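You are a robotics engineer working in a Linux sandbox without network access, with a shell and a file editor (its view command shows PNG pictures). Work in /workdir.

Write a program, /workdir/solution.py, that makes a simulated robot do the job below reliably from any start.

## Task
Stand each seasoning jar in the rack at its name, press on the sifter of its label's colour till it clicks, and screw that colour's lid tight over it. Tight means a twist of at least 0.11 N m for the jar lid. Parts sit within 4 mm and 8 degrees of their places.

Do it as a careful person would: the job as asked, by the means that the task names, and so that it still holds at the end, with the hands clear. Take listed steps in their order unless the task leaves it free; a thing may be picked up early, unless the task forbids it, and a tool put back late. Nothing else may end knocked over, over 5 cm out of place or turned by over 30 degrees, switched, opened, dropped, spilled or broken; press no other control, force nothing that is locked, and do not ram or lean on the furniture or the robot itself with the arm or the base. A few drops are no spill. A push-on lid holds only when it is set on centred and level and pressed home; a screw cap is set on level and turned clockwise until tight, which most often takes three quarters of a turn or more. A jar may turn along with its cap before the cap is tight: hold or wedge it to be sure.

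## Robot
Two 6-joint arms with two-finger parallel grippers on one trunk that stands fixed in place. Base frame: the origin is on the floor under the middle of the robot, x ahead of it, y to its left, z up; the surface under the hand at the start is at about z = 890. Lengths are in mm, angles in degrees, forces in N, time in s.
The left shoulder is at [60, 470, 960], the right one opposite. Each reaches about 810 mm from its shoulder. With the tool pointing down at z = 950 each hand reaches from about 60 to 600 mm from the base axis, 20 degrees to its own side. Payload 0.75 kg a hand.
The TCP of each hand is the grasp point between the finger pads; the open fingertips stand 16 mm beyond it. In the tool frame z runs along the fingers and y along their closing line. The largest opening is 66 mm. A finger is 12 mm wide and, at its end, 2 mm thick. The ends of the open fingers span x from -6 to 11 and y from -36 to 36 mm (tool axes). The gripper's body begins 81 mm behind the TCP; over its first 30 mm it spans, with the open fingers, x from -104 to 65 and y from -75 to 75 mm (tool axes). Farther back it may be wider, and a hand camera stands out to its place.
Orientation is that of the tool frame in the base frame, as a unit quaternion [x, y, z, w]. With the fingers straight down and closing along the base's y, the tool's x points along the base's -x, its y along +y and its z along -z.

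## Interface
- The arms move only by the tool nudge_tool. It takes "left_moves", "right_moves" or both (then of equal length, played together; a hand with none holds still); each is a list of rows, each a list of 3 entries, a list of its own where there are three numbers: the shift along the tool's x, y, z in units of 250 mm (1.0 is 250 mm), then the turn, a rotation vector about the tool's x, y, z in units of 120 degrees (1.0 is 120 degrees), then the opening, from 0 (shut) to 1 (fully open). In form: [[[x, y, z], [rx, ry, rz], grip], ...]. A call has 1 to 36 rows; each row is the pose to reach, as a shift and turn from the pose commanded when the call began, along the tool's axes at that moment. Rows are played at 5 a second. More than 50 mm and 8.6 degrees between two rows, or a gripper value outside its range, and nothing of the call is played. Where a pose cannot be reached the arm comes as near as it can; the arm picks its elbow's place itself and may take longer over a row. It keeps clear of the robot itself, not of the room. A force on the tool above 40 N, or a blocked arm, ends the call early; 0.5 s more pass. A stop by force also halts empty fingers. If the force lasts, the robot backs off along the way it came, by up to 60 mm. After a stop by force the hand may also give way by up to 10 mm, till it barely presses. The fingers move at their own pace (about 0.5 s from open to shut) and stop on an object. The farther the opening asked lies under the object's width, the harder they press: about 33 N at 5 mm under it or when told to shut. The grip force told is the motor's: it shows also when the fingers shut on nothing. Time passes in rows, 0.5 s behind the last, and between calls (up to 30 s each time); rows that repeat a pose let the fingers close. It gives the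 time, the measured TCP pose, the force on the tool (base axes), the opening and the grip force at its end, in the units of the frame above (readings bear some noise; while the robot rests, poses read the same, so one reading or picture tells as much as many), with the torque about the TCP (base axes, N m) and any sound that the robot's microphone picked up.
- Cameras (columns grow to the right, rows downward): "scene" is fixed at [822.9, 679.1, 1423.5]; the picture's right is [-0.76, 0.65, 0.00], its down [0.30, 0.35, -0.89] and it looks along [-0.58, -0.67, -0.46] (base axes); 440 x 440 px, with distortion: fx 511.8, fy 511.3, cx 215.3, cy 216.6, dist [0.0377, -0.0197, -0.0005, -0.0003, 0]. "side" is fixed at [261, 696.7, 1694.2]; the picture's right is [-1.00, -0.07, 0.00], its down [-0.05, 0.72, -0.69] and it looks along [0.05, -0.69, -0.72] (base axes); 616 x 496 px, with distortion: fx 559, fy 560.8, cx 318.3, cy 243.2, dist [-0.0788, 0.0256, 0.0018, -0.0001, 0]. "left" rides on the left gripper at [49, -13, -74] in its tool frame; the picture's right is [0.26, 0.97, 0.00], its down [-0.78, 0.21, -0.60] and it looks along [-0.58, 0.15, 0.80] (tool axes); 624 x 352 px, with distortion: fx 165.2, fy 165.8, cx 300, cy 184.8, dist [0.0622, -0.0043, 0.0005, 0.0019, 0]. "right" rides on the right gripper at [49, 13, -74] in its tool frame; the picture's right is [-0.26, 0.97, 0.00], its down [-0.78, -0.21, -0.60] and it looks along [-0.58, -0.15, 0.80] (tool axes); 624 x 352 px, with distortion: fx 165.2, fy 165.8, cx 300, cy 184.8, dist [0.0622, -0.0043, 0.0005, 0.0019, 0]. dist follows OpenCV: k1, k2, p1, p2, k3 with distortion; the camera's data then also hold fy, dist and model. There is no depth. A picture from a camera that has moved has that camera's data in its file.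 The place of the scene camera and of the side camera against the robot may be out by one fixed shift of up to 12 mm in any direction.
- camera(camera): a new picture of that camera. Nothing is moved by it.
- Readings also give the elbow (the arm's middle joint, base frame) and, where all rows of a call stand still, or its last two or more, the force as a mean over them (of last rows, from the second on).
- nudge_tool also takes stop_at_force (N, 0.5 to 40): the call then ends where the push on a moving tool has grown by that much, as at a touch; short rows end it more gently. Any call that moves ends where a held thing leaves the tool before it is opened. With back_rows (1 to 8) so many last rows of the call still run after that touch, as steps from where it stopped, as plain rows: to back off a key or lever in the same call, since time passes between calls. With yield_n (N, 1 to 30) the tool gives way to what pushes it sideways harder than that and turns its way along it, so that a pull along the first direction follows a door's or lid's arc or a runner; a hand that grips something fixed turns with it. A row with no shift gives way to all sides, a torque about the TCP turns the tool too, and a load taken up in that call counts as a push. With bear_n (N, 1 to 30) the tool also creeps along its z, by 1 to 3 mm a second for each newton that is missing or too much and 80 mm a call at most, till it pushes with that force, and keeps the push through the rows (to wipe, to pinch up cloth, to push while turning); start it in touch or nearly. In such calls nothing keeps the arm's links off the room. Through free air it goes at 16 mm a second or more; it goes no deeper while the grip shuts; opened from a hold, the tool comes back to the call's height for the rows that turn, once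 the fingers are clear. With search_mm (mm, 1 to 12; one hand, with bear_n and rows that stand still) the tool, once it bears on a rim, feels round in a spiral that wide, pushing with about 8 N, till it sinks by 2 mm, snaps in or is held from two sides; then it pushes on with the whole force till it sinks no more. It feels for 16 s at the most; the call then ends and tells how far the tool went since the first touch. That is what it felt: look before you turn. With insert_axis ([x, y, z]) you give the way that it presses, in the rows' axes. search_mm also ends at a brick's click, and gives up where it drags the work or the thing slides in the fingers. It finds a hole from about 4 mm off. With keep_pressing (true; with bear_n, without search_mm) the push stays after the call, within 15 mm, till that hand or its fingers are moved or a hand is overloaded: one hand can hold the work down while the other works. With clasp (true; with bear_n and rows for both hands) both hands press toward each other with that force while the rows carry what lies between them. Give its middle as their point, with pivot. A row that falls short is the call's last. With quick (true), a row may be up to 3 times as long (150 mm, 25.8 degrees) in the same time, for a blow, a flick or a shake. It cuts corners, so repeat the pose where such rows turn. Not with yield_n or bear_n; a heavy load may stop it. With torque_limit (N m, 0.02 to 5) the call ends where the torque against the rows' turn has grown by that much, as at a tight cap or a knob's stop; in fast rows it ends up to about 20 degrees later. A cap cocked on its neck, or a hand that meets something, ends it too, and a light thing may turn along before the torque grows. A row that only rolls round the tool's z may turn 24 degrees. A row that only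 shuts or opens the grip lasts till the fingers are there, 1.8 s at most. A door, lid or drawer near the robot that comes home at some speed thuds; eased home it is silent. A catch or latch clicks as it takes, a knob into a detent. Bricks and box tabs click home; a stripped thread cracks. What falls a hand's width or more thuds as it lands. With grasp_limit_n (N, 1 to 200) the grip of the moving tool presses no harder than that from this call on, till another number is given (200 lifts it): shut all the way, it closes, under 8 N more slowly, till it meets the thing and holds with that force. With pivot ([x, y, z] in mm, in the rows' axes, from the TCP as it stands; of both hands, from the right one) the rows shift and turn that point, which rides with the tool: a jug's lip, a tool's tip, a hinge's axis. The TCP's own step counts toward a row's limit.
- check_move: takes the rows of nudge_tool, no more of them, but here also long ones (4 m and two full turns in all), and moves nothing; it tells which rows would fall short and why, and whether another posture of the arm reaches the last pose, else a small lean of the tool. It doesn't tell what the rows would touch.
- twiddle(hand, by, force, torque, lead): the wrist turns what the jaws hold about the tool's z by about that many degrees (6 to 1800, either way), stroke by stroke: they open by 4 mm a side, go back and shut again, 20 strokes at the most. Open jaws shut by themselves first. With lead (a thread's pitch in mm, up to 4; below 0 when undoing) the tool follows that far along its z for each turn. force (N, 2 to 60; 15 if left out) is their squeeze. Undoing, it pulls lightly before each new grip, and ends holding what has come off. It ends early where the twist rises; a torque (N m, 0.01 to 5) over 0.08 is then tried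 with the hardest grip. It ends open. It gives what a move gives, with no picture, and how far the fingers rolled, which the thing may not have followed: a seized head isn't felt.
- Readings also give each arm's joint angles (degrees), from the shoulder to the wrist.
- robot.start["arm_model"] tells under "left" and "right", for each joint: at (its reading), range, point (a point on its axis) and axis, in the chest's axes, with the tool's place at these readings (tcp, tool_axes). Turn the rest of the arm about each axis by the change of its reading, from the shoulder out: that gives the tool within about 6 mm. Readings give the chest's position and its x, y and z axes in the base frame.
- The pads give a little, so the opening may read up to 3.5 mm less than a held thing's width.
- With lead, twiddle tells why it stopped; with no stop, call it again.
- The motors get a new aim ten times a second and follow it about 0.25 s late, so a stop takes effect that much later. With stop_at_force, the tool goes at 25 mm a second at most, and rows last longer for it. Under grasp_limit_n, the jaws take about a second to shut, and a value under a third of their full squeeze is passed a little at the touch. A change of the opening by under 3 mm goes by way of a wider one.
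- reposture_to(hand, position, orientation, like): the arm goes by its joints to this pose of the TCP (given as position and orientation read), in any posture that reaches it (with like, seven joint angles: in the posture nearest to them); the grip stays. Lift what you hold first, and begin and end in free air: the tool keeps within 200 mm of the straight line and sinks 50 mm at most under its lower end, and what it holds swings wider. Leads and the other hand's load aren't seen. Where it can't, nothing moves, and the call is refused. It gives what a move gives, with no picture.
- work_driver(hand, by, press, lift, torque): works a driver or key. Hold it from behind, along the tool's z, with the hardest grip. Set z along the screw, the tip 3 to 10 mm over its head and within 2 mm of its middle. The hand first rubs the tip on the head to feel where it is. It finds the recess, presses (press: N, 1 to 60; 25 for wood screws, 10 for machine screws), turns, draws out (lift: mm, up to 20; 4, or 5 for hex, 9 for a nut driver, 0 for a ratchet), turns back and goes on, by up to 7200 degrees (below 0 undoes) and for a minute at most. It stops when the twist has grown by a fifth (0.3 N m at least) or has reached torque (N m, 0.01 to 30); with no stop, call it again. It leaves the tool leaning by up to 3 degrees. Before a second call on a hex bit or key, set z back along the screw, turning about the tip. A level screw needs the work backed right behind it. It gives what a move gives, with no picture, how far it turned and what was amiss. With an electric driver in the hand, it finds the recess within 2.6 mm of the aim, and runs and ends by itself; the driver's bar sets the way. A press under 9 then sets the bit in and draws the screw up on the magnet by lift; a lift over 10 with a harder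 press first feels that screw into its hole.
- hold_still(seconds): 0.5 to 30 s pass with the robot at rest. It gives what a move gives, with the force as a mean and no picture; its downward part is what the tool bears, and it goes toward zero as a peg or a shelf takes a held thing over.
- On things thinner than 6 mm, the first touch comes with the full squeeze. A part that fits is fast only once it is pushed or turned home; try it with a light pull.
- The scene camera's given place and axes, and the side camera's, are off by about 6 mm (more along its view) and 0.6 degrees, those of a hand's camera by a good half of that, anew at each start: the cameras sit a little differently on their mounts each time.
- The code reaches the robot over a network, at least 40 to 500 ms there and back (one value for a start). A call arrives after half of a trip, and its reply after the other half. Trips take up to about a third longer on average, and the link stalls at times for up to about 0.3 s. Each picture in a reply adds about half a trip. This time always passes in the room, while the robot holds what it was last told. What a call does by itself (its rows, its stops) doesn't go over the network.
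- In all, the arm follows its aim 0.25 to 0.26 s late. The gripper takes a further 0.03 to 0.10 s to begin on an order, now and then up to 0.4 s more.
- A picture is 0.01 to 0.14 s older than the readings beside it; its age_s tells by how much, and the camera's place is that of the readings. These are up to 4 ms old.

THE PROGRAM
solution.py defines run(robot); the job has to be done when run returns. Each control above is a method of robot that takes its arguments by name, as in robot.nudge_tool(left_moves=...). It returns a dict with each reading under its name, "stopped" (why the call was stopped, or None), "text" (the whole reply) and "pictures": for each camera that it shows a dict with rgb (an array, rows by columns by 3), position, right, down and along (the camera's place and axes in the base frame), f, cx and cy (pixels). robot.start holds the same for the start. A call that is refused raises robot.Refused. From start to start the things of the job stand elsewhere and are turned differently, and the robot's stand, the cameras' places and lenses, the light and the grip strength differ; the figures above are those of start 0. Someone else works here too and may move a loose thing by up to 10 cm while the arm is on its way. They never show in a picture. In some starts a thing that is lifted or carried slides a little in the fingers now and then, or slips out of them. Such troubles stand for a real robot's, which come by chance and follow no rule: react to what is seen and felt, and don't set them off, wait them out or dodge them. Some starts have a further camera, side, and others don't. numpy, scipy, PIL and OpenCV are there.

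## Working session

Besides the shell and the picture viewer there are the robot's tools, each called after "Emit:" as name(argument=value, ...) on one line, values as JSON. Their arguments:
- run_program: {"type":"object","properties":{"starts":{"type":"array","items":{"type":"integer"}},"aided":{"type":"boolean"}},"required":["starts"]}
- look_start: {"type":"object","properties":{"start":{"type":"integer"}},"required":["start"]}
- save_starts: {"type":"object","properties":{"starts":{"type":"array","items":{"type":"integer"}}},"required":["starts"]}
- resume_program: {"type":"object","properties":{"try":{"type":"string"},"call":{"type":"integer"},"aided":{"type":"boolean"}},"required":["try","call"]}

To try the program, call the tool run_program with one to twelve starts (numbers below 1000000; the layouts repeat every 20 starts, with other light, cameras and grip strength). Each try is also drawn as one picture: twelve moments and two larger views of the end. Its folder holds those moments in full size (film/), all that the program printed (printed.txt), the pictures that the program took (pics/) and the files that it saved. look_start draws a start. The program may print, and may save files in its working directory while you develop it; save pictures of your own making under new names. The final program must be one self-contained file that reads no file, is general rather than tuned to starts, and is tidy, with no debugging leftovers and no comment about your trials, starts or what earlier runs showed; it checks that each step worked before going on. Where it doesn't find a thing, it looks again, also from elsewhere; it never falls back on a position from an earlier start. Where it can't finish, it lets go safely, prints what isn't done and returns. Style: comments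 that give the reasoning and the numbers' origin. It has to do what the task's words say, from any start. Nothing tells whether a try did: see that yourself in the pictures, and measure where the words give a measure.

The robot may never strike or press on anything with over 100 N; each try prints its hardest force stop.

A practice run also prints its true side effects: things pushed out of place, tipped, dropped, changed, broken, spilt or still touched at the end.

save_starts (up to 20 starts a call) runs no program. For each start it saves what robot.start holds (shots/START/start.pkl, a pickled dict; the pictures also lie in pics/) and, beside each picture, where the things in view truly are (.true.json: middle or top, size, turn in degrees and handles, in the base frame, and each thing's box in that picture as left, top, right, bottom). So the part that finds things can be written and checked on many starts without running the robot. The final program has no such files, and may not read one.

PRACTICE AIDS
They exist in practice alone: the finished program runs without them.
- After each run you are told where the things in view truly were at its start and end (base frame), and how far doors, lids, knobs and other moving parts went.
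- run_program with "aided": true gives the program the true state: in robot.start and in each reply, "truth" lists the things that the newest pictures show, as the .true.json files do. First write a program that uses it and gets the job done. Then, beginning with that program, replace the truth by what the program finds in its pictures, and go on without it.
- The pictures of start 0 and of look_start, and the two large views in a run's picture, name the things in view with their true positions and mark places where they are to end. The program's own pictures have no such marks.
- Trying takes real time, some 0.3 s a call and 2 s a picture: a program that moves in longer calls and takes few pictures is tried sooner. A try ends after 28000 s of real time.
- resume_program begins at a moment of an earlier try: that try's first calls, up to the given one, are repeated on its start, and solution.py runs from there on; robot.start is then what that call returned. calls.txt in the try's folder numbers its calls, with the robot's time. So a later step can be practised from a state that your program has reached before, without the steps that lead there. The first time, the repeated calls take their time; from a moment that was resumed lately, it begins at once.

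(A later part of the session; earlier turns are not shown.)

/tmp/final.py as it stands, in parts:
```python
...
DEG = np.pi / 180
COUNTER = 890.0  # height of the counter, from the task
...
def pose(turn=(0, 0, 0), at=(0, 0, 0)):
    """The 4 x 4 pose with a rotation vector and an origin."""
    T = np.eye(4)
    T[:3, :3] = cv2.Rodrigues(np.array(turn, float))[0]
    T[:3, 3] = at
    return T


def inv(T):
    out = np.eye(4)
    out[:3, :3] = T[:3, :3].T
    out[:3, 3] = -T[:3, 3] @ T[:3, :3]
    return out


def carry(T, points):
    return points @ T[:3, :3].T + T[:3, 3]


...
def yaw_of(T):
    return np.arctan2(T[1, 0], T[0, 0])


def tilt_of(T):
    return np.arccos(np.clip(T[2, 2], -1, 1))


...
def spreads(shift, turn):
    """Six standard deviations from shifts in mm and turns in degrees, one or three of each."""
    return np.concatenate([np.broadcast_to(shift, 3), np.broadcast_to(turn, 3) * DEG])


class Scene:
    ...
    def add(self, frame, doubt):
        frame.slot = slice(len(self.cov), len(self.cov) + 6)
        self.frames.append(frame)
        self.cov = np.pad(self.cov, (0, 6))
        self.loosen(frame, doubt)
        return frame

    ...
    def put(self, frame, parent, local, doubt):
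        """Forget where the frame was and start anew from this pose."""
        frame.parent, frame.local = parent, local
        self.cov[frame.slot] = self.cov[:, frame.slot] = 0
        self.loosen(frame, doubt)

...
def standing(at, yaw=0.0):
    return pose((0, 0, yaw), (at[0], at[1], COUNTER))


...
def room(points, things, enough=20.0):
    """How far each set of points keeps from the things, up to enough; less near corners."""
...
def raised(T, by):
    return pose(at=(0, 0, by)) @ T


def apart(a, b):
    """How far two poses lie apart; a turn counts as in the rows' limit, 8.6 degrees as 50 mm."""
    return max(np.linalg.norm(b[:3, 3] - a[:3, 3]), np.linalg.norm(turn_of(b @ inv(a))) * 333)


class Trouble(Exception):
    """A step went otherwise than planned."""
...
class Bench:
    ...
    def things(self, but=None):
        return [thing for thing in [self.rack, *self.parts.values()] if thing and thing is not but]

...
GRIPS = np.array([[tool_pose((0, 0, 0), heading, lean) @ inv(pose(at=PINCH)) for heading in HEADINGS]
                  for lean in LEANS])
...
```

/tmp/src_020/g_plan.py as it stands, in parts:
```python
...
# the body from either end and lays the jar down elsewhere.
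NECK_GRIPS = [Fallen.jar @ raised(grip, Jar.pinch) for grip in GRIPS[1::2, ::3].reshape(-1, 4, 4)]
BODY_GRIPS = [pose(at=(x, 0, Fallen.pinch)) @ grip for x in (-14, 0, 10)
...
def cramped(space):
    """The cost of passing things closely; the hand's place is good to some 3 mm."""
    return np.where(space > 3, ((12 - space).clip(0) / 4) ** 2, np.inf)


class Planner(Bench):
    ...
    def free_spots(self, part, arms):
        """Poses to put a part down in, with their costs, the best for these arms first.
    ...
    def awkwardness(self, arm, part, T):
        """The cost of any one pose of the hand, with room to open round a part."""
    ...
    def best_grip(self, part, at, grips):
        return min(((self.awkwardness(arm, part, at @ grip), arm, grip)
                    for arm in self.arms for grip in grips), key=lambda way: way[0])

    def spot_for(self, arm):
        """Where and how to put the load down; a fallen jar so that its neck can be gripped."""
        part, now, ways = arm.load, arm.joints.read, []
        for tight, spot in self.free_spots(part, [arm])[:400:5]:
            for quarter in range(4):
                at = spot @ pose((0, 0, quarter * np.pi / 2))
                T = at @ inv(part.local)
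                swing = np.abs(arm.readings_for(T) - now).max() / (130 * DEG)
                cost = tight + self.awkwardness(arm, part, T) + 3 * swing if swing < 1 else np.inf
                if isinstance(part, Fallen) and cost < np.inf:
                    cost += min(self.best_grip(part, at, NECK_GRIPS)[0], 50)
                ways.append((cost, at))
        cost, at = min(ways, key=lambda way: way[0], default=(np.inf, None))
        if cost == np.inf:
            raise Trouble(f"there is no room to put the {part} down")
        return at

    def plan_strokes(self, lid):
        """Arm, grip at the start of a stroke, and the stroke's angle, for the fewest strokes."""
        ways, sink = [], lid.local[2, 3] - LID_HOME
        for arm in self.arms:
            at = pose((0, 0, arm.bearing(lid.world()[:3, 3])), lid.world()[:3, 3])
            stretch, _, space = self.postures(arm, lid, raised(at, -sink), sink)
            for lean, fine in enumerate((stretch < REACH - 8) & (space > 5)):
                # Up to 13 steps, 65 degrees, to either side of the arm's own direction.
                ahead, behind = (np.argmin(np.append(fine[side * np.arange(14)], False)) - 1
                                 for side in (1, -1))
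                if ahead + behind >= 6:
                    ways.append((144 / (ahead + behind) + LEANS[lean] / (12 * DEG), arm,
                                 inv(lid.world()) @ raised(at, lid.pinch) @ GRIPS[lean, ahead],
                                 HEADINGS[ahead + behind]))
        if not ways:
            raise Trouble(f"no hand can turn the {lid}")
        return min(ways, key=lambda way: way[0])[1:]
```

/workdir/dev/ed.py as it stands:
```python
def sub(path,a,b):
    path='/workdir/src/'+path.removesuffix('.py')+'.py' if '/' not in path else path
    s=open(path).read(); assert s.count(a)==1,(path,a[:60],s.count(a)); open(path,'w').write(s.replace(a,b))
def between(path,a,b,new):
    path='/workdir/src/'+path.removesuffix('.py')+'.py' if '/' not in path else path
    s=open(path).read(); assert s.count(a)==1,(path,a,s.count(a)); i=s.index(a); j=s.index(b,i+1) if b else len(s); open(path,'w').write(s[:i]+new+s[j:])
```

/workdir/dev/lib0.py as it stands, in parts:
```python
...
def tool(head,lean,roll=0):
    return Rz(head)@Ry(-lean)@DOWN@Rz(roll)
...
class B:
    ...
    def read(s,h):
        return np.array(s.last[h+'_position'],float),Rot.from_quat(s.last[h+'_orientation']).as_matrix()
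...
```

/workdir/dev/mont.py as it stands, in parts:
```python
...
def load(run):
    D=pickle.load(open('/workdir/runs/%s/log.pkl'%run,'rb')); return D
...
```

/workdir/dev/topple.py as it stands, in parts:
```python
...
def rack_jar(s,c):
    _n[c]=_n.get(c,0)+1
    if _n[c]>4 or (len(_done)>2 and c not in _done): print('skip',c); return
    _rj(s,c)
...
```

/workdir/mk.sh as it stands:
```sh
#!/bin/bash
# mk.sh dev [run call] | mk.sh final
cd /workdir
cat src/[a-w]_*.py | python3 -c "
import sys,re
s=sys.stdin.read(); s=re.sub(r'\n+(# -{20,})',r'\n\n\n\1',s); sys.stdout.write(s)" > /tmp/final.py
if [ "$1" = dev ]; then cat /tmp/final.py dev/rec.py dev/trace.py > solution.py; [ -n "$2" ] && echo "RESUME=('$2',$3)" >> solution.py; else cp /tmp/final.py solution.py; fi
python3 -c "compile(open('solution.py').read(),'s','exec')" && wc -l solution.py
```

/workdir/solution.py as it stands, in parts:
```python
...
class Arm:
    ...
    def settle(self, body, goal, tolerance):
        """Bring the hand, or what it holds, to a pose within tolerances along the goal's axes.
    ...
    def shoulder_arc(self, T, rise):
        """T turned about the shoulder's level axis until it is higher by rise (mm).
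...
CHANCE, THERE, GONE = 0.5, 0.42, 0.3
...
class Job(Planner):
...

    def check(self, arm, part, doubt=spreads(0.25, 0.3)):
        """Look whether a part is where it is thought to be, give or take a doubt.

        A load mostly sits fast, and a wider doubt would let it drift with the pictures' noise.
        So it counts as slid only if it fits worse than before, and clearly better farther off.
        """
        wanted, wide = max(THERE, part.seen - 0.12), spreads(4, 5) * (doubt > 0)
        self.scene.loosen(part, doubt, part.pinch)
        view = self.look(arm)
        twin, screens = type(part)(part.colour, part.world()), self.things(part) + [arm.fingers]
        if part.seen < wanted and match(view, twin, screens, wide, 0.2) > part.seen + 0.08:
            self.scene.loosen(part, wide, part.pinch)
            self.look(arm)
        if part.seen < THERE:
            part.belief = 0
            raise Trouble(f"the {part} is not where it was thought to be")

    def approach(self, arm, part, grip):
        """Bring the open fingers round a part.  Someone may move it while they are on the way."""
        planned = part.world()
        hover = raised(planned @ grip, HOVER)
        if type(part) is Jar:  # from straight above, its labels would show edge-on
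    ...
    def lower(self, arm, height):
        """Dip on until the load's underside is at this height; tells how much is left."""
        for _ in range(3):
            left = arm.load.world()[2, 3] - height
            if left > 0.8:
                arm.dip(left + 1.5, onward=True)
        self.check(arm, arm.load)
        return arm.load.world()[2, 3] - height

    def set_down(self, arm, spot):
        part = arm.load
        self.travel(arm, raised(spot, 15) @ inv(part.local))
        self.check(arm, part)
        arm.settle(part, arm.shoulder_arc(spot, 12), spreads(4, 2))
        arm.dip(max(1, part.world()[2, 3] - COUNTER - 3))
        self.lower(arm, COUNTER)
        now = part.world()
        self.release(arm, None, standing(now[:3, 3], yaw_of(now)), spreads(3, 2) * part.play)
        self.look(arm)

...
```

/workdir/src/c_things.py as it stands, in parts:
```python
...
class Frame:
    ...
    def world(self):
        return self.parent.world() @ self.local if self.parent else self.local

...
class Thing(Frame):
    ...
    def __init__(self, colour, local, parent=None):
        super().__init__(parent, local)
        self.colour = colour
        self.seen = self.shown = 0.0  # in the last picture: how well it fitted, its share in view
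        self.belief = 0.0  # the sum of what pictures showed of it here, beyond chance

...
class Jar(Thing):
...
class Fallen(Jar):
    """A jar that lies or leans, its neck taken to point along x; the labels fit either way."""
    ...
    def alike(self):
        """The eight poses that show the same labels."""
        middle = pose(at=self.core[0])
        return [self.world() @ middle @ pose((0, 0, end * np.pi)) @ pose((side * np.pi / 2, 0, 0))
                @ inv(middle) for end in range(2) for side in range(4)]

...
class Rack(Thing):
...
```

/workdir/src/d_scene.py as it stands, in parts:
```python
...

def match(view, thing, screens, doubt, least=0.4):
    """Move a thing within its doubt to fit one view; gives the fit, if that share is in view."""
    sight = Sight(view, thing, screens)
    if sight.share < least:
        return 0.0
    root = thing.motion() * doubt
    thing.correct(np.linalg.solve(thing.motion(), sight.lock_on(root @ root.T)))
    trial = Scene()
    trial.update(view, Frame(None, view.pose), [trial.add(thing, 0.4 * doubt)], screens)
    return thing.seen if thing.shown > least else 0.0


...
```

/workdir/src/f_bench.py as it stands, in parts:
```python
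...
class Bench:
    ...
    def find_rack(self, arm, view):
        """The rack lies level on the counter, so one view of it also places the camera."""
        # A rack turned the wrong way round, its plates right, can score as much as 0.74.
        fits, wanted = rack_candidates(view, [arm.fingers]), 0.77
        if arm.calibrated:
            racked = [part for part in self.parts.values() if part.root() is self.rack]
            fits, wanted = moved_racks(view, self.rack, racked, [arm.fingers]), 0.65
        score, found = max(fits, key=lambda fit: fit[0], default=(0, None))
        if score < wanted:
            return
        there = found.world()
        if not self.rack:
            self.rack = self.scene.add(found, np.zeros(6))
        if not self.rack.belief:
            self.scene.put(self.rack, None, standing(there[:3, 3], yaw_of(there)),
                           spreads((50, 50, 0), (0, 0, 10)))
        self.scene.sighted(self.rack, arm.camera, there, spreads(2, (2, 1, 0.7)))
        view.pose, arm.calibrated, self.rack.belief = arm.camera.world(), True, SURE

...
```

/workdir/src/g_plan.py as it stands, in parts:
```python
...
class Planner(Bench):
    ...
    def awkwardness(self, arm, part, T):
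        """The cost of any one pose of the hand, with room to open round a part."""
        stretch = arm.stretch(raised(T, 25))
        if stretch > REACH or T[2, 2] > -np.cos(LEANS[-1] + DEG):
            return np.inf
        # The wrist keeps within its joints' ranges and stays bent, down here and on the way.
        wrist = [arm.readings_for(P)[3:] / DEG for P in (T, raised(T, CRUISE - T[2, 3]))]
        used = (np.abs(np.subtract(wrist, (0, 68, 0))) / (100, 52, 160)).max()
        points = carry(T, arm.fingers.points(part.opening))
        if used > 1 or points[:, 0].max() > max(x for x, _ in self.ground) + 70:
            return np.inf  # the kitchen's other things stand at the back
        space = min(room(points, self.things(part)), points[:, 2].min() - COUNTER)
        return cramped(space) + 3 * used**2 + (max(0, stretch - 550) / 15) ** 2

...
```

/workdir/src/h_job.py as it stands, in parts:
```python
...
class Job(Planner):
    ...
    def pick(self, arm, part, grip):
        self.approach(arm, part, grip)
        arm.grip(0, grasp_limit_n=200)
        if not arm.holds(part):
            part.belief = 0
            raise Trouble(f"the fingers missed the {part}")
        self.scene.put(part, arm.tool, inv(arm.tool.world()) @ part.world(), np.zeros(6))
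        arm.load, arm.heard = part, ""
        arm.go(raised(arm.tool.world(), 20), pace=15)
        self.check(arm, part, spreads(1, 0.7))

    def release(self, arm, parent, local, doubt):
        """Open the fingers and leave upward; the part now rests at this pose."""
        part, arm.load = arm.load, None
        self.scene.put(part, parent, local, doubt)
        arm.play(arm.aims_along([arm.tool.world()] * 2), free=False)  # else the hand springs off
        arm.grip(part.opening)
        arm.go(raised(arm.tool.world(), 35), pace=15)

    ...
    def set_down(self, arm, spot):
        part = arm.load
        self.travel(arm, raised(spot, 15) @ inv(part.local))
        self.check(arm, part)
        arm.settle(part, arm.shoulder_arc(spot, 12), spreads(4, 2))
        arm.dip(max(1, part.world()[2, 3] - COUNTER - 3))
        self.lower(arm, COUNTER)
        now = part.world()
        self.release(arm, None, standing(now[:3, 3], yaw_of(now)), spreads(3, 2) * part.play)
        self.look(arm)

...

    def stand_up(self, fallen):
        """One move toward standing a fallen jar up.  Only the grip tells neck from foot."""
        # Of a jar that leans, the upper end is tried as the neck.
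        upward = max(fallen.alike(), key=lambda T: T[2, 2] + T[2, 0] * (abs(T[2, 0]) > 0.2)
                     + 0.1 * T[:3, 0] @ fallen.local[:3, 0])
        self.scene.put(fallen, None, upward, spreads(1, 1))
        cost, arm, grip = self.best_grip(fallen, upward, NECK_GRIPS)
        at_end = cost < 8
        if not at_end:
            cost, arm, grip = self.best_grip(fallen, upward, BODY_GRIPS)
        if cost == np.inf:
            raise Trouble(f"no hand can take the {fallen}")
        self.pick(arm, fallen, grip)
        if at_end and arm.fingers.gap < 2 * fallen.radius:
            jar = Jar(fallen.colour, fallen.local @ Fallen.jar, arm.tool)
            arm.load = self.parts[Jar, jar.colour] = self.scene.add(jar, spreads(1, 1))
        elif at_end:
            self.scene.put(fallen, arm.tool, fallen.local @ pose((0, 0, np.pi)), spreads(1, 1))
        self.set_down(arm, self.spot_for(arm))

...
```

View /tmp/lean.png

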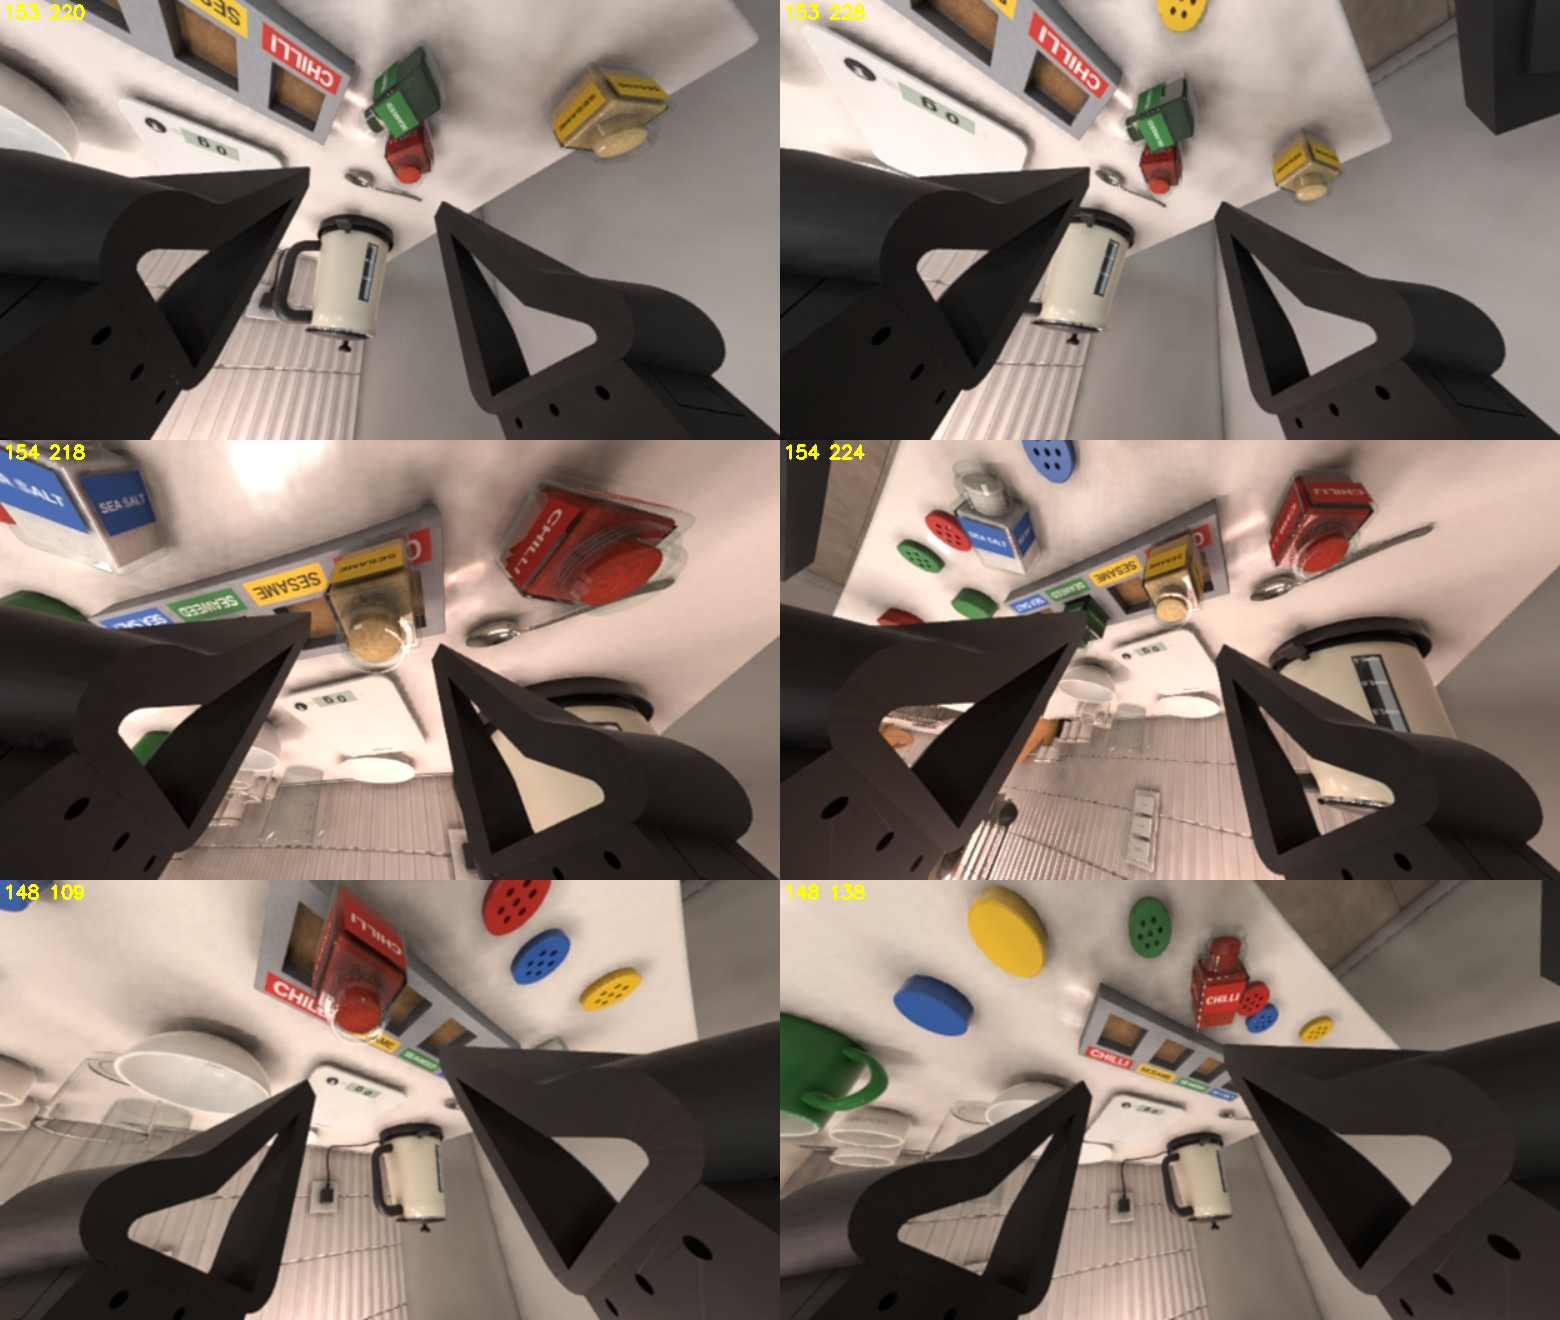

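```bash
cd /workdir && cat dev/p2.py | head -30; cat > /tmp/e10.py <<'EOF'
exec(open('/workdir/dev/ed.py').read())
sub('g_plan','''GRIPS[1::2, ::3].reshape(-1, 4, 4)]''','''GRIPS[5:, ::18].reshape(-1, 4, 4)]''')
between('g_plan','    def spot_for','    def plan_strokes','''    def spot_for(self, arm):
        """Where and how to put the load down; a fallen jar so that its neck can be gripped."""
        part, ways = arm.load, []
        spots = self.free_spots(part, [arm])
        for tight, spot in spots[::len(spots) // 80 + 1]:
            for turn in range(0, 360, 30):
                at = spot @ pose((0, 0, turn * DEG))
                T = at @ inv(part.local)
                cost = self.awkwardness(arm, part, T) + apart(arm.tool.world(), T) / 200
                if cost < np.inf:
                    cost += cramped(room(carry(at, part.foot), self.things(part)) - 4)
                    ways.append((cost, at))
        ways.sort(key=lambda way: way[0])
        if isinstance(part, Fallen):
            ways = [(cost + min(self.best_grip(part, at, NECK_GRIPS)[0], 50), at)
                    for cost, at in ways if cost < 20]
        cost, at = min(ways, key=lambda way: way[0], default=(np.inf, None))
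        if cost == np.inf:
            raise Trouble(f"there is no room to put the {part} down")
        return at

''')
sub('g_plan','''        ways.sort(key=lambda way: way[0])
''','')
sub('g_plan','for tight, spot in spots[::','for _, spot in spots[::')
between('h_job','    def stand_up(self','        cost, arm, grip = self.best_grip(fallen, upward, NECK','''    def stand_up(self, fallen):
        """One move toward standing a fallen jar up.  Only the grip tells neck from foot."""
        # Of a jar that leans, the upper end is tried as the neck.
        upward = max(fallen.alike(), key=lambda T: T[2, 2] + 2 * T[2, 0] * (abs(T[2, 0]) > 0.2)
                     + 0.1 * T[:3, 0] @ fallen.local[:3, 0])
        base = upward @ Fallen.jar
        if tilt_of(base) < 7 * DEG:  # it has landed on its feet, be it in or on the rack
            level = min((0, Rack.floor, Rack.height), key=lambda z: abs(COUNTER + z - base[2, 3]))
            jar = Jar(fallen.colour, raised(standing(base[:3, 3], yaw_of(base)), level))
            self.parts[Jar, jar.colour] = self.scene.add(jar, spreads(3, 3) * jar.play)
            return
        self.scene.put(fallen, None, upward, spreads(1, 1))
''')
EOF
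python3 /tmp/e10.py; sed -n '/def free_spots/,/def plan(/p' src/g_plan.py | tail -12
```

```text
exec(open('/workdir/dev/core.py').read())
class R:
    Refused=Exception
for k in (map(int,sys.argv[1:]) if sys.argv[1:] else range(20)):
    r=R(); r.start=pickle.load(open('/workdir/shots/%d/start.pkl'%k,'rb')); j=Job(r)
    for t in world(pickle.load(open('/workdir/dev/lay.pkl','rb'))[k]):
        j.scene.add(t,np.zeros(6)); t.belief=1
        if isinstance(t,Rack): j.rack=t
        else: j.parts[type(t),t.colour]=t
    j.ground=[t.world()[:2,3] for t in j.things()]
    cols=sorted(HUES,key=lambda c:(j.rack.world()@j.rack.seat(c))[1,3]); out=''; t0=time.time()
    for kind,z in ((Jar,0),(Sifter,SIFTER_HOME),(Lid,THREAD_START)):
        out+=' |'
        if kind is Lid: cols=sorted(cols,key=lambda c:-min(a.stretch(j.rack.world()@j.rack.seat(c)) for a in j.arms))
        for c in cols:
            p=j.parts[kind,c]; seat=j.rack.world()@j.rack.seat(c); goal=raised(seat,{Jar:18,Sifter:78,Lid:THREAD_START}[kind]); out+=' '
            try:
                for n in range(3):
                    arm,grip,turn,spot=j.plan(p,goal); lean=180-tilt_of(grip)/DEG
                    cost=j.leg(arm,p,p.world(),goal if spot is None else spot)[0]
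                    out+='%s%d:%.0f'%(arm.side[0],round(lean),cost)
                    if spot is None: break
                    p.local=spot@turn; out+='>'
            except Trouble as e: out+='FAIL'
            p.parent,p.local=(j.rack,j.rack.seat(c)) if kind is Jar else (j.parts[Jar,c],pose(at=(0,0,z)))
            if kind is Lid:
                arm,grip,st=j.plan_strokes(p); out+='(%s%d/%d)'%(arm.side[0],round(180-tilt_of(grip)/DEG),round(st/DEG)); p.local[2,3]=LID_HOME
    print(k,out,'%.0fs'%(time.time()-t0))
        edges = ConvexHull(ground).equations
        grid = grid[((grid @ edges[:, :2].T + edges[:, 2]).max(1) < 10)
                    & (grid[:, 0] < self.rack.world()[0, 3] - 20)]
        yaws = yaw_of(self.rack.world()) + np.array([0, 30, 60] if isinstance(part, Jar) else [0]) * DEG
        spots = np.array([standing(at, yaw) for at in grid for yaw in yaws])
        feet = np.array([carry(spot, part.foot) for spot in spots])
        tight = cramped(room(feet, self.things(part)) - 4)
        far = np.max([np.linalg.norm(spots[:, :3, 3] - SHOULDER[arm.side], axis=1) for arm in arms], 0)
        order = np.argsort(tight + ((far - 560).clip(0) / 60) ** 2)
        return [(tight[k], spots[k]) for k in order if tight[k] < np.inf]

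    def plan(self, part, goal):
```

```bash
cd /workdir && python3 - <<'EOF'
exec(open('/workdir/dev/ed.py').read())
sub('h_job','''            self.parts[Jar, jar.colour] = self.scene.add(jar, spreads(3, 3) * jar.play)
            return
''','''            self.parts[Jar, jar.colour] = self.scene.add(jar, spreads(3, 3) * jar.play)
            jar.belief = fallen.belief
            return
''')
EOF
cat > dev/p7.py <<'EOF'
exec(open('/workdir/dev/core.py').read())
class R:
    Refused=Exception
for k in range(int(sys.argv[1]),20,2):
    r=R(); r.start=pickle.load(open('/workdir/shots/%d/start.pkl'%k,'rb')); j=Job(r)
    for t in world(pickle.load(open('/workdir/dev/lay.pkl','rb'))[k]):
        j.scene.add(t,np.zeros(6)); t.belief=1
        if isinstance(t,Rack): j.rack=t
        else: j.parts[type(t),t.colour]=t
    j.ground=[t.world()[:2,3] for t in j.things()]; out=''; t0=time.time()
    for arm in j.arms:
        for kind,leans in ((Jar,(2,5,9,11)),(Sifter,(3,11)),(Lid,(11,)),(Fallen,(0,))):
            out+=' '+kind.__name__[0]
            for l in leans:
                key=(Jar if kind is Fallen else kind,'blue'); old=j.parts[key]
                p=kind('blue',inv(raised(GRIPS[l,0],kind.pinch)),arm.tool); j.parts[key]=p; arm.load=p
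                try:
                    at=j.spot_for(arm); out+=' %.0f'%j.awkwardness(arm,p,at@inv(p.local))
                    if kind is Fallen: out+='/%.0f'%j.best_grip(p,at,NECK_GRIPS)[0]
                except Trouble: out+=' FAIL'
                j.parts[key]=old
        out+=' |'
    print(k,out,'%.0fs'%(time.time()-t0))
EOF
export OMP_NUM_THREADS=1 OPENBLAS_NUM_THREADS=1; python3 dev/p7.py 0 > /tmp/a.txt 2>&1 & python3 dev/p7.py 1 > /tmp/b.txt 2>&1; wait; cat /tmp/a.txt /tmp/b.txt
```

```text
0  J 0 0 1 1 S 5 FAIL L 2 F 0/1 | J 0 0 1 1 S 5 FAIL L 1 F 2/2 | 10s
2  J 0 0 1 1 S 5 FAIL L 1 F 1/1 | J 0 0 1 1 S 5 FAIL L 2 F 1/1 | 11s
4  J 0 1 1 1 S 5 FAIL L 1 F 1/1 | J 0 0 1 1 S 5 FAIL L 1 F 3/2 | 10s
6  J 0 1 1 1 S 5 FAIL L 2 F 1/2 | J 0 0 1 1 S 5 FAIL L 1 F 0/2 | 10s
8  J 0 0 1 1 S 6 FAIL L 2 F 0/2 | J 0 0 1 1 S 5 FAIL L 2 F 1/1 | 10s
10  J 0 0 1 2 S 5 FAIL L 2 F 0/2 | J 0 0 1 1 S 5 FAIL L 2 F 1/1 | 10s
12  J 0 0 1 1 S 7 FAIL L 2 F 1/1 | J 0 0 1 1 S 5 FAIL L 2 F FAIL | 7s
14  J 0 1 1 1 S 5 FAIL L 1 F 1/1 | J 0 0 1 1 S 5 FAIL L 1 F 1/1 | 11s
16  J 0 1 1 1 S 5 FAIL L 1 F 0/2 | J 0 0 0 1 S 5 FAIL L 1 F 3/1 | 10s
18  J 0 0 1 1 S 10 FAIL L 3 F 1/3 | J 0 0 1 1 S 5 FAIL L 2 F 0/3 | 9s
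1  J 0 0 0 1 S 5 FAIL L 1 F 1/1 | J 0 0 1 1 S 5 FAIL L 1 F 1/1 | 9s
3  J 0 0 1 1 S 5 FAIL L 5 F 0/2 | J 0 1 2 1 S 5 FAIL L 2 F FAIL | 8s
5  J 0 0 1 1 S 5 FAIL L 1 F 1/1 | J 0 0 1 1 S 5 FAIL L 1 F 1/1 | 9s
7  J 0 0 1 1 S 5 FAIL L 2 F 0/2 | J 0 0 1 1 S 5 FAIL L 1 F 1/2 | 9s
9  J 0 1 1 1 S 5 FAIL L 1 F 2/1 | J 0 0 1 1 S 5 FAIL L 1 F 0/3 | 9s
11  J 0 0 1 1 S 5 FAIL L 2 F 1/1 | J 2 0 1 1 S 5 FAIL L 1 F FAIL | 9s
13  J 0 0 1 2 S 5 FAIL L 2 F 0/2 | J 0 0 1 1 S 5 FAIL L 3 F 1/1 | 9s
15  J 0 0 1 1 S 5 FAIL L 1 F 0/2 | J 0 0 1 1 S 5 FAIL L 1 F 1/3 | 10s
17  J 0 0 0 1 S 5 FAIL L 1 F 0/2 | J 0 0 1 1 S 5 FAIL L 1 F 1/1 | 11s
19  J 0 0 1 1 S 5 FAIL L 1 F 2/1 | J 0 0 1 1 S 5 FAIL L 1 F 1/2 | 10s
```

```bash
cd /workdir && python3 - <<'EOF'
exec(open('/workdir/dev/ed.py').read())
between('g_plan','    def spot_for','    def plan_strokes','''    def spot_for(self, arm):
        """Where to put the load down: at worst where it was taken; a fallen jar so that its
        neck can be gripped."""
        part, now = arm.load, arm.tool.world()
        spots, ways = self.free_spots(part, [arm]), [(99, part.origin)]
        for _, spot in spots[::len(spots) // 80 + 1]:
            for turn in range(0, 360, 30):
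                at = spot @ pose((0, 0, turn * DEG))
                cost = self.awkwardness(arm, part, at @ inv(part.local))
                if cost < np.inf:
                    cost += cramped(room(carry(at, part.foot), self.things(part)) - 4)
                    ways.append((cost + apart(now, at @ inv(part.local)) / 200, at))
        if isinstance(part, Fallen):
            ways = [(cost + min(self.best_grip(part, at, NECK_GRIPS)[0], 50), at)
                    for cost, at in ways]
        return min(ways, key=lambda way: way[0])[1]

''')
sub('g_plan','''points[:, 2].min() - COUNTER)
        return cramped''','''points[:, 2].min() - COUNTER + 3)
        return cramped''')
sub('h_job','''        self.scene.put(part, arm.tool, inv(arm.tool.world()) @ part.world(), np.zeros(6))
''','''        part.origin = levelled(part.world())
        self.scene.put(part, arm.tool, inv(arm.tool.world()) @ part.world(), np.zeros(6))
''')
sub('h_job','''        now = part.world()
        self.release(arm, None, standing(now[:3, 3], yaw_of(now)), spreads(3, 2) * part.play)
''','''        self.release(arm, None, levelled(part.world()), spreads(3, 2) * part.play)
''')
sub('h_job','''        now = part.world()
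        self.scene.put(part, None, standing(now[:3, 3], yaw_of(now)), spreads(3, 4) * part.play)
''','''        self.scene.put(part, None, levelled(part.world()), spreads(3, 4) * part.play)
''')
sub('h_job','raised(standing(base[:3, 3], yaw_of(base)), level)','raised(levelled(base), level)')
sub('h_job','''            arm.load = self.parts[Jar, jar.colour] = self.scene.add(jar, spreads(1, 1))
''','''            jar.origin = fallen.origin
            arm.load = self.parts[Jar, jar.colour] = self.scene.add(jar, spreads(1, 1))
''')
sub('f_bench','''            self.scene.put(self.rack, None, standing(there[:3, 3], yaw_of(there)),
                           spreads((50, 50, 0), (0, 0, 10)))
''','''            self.scene.put(self.rack, None, levelled(there), spreads((50, 50, 0), (0, 0, 10)))
''')
sub('d_scene','''def match(view''','''def levelled(T):
    return standing(T[:3, 3], yaw_of(T))


def match(view''')
sub('c_things','''        self.belief = 0.0  # the sum''','''        self.origin = None  # the place on the counter from which it was last lifted
        self.belief = 0.0  # the sum''')
EOF
sed -i 's/arm.load=p$/arm.load=p; p.origin=standing((0,0))/' dev/p7.py
export OMP_NUM_THREADS=1 OPENBLAS_NUM_THREADS=1; python3 dev/p7.py 0 > /tmp/a.txt 2>&1 & python3 dev/p7.py 1 > /tmp/b.txt 2>&1; wait; cat /tmp/a.txt /tmp/b.txt
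```

```text
0  J 0 0 1 1 S 3 5 L 2 F 0/1 | J 0 0 1 1 S 3 5 L 1 F 2/2 | 10s
2  J 0 0 1 1 S 2 4 L 1 F 1/1 | J 0 0 1 1 S 3 5 L 2 F 1/1 | 10s
4  J 0 1 1 1 S 2 5 L 1 F 1/1 | J 0 0 1 1 S 3 5 L 1 F 3/2 | 10s
6  J 0 1 1 1 S 2 5 L 2 F 1/2 | J 0 0 1 1 S 3 5 L 1 F 0/2 | 11s
8  J 0 0 1 1 S 3 5 L 2 F 0/2 | J 0 0 1 1 S 2 4 L 2 F 1/1 | 10s
10  J 0 0 1 2 S 2 5 L 2 F 0/2 | J 0 0 1 1 S 2 5 L 2 F 1/1 | 10s
12  J 0 0 1 1 S 4 4 L 2 F 1/1 | J 0 0 1 1 S 2 5 L 2 F 1/1 | 7s
14  J 0 1 1 1 S 2 5 L 1 F 1/1 | J 0 0 1 1 S 2 5 L 1 F 1/1 | 12s
16  J 0 1 1 1 S 2 5 L 1 F 0/2 | J 0 0 0 1 S 2 5 L 1 F 3/1 | 10s
18  J 0 0 1 1 S 9 6 L 3 F 1/3 | J 0 0 1 1 S 3 5 L 2 F 0/3 | 10s
1  J 0 0 0 1 S 2 4 L 1 F 1/1 | J 0 0 1 1 S 2 4 L 1 F 1/1 | 10s
3  J 0 0 1 1 S 3 5 L 5 F 0/2 | J 0 1 2 1 S 2 5 L 2 F 1/1 | 8s
5  J 0 0 1 1 S 2 5 L 1 F 1/1 | J 0 0 1 1 S 2 4 L 1 F 1/1 | 9s
7  J 0 0 1 1 S 2 5 L 2 F 0/2 | J 0 0 1 1 S 3 5 L 1 F 1/2 | 10s
9  J 0 1 1 1 S 2 5 L 1 F 2/1 | J 0 0 1 1 S 3 5 L 1 F 0/3 | 10s
11  J 0 0 1 1 S 2 5 L 2 F 1/1 | J 2 0 1 1 S 2 5 L 1 F 1/1 | 9s
13  J 0 0 1 2 S 2 5 L 2 F 0/2 | J 0 0 1 1 S 3 5 L 3 F 1/1 | 10s
15  J 0 0 1 1 S 2 5 L 1 F 0/2 | J 0 0 1 1 S 2 4 L 1 F 1/3 | 11s
17  J 0 0 0 1 S 2 4 L 1 F 0/2 | J 0 0 1 1 S 3 5 L 1 F 1/1 | 11s
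19  J 0 0 1 1 S 2 5 L 1 F 2/1 | J 0 0 1 1 S 3 5 L 1 F 1/2 | 11s
```

```bash
cd /workdir && python3 - <<'EOF'
exec(open('/workdir/dev/ed.py').read())
sub('h_job','''    def check(self, arm, part, doubt=spreads(0.25, 0.3)):''','''    def sees(self, arm, part, doubt=spreads(0.25, 0.3)):''')
sub('h_job','''        if part.seen < THERE:
            part.belief = 0
            raise Trouble(f"the {part} is not where it was thought to be")
''','''        if part.seen < THERE:
            part.belief = 0
        return part.seen >= THERE

    def check(self, arm, part, *doubt):
        if not self.sees(arm, part, *doubt):
            raise Trouble(f"the {part} is not where it was thought to be")
''')
sub('h_job','''        self.check(arm, arm.load)
        return arm.load.world()[2, 3] - height

    def set_down(self, arm, spot):
''','''        self.sees(arm, arm.load)
        return arm.load.world()[2, 3] - height

    def set_down(self, arm, spot):
        """The dips are gentle, so even a load that no longer shows well is put down."""
''')
sub('h_job','''        self.check(arm, part)
        arm.settle(part, arm.shoulder_arc(spot, 12)''','''        self.sees(arm, part)
        arm.settle(part, arm.shoulder_arc(spot, 12)''')
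EOF
sed -i 's/_n\[c\]>4 or/_n[c]>8 or/' dev/topple.py; ./mk.sh dev && cat dev/topple.py >> solution.py; rm -rf /tmp/src_021; cp -r src /tmp/src_021
```

```text
1758 solution.py
```

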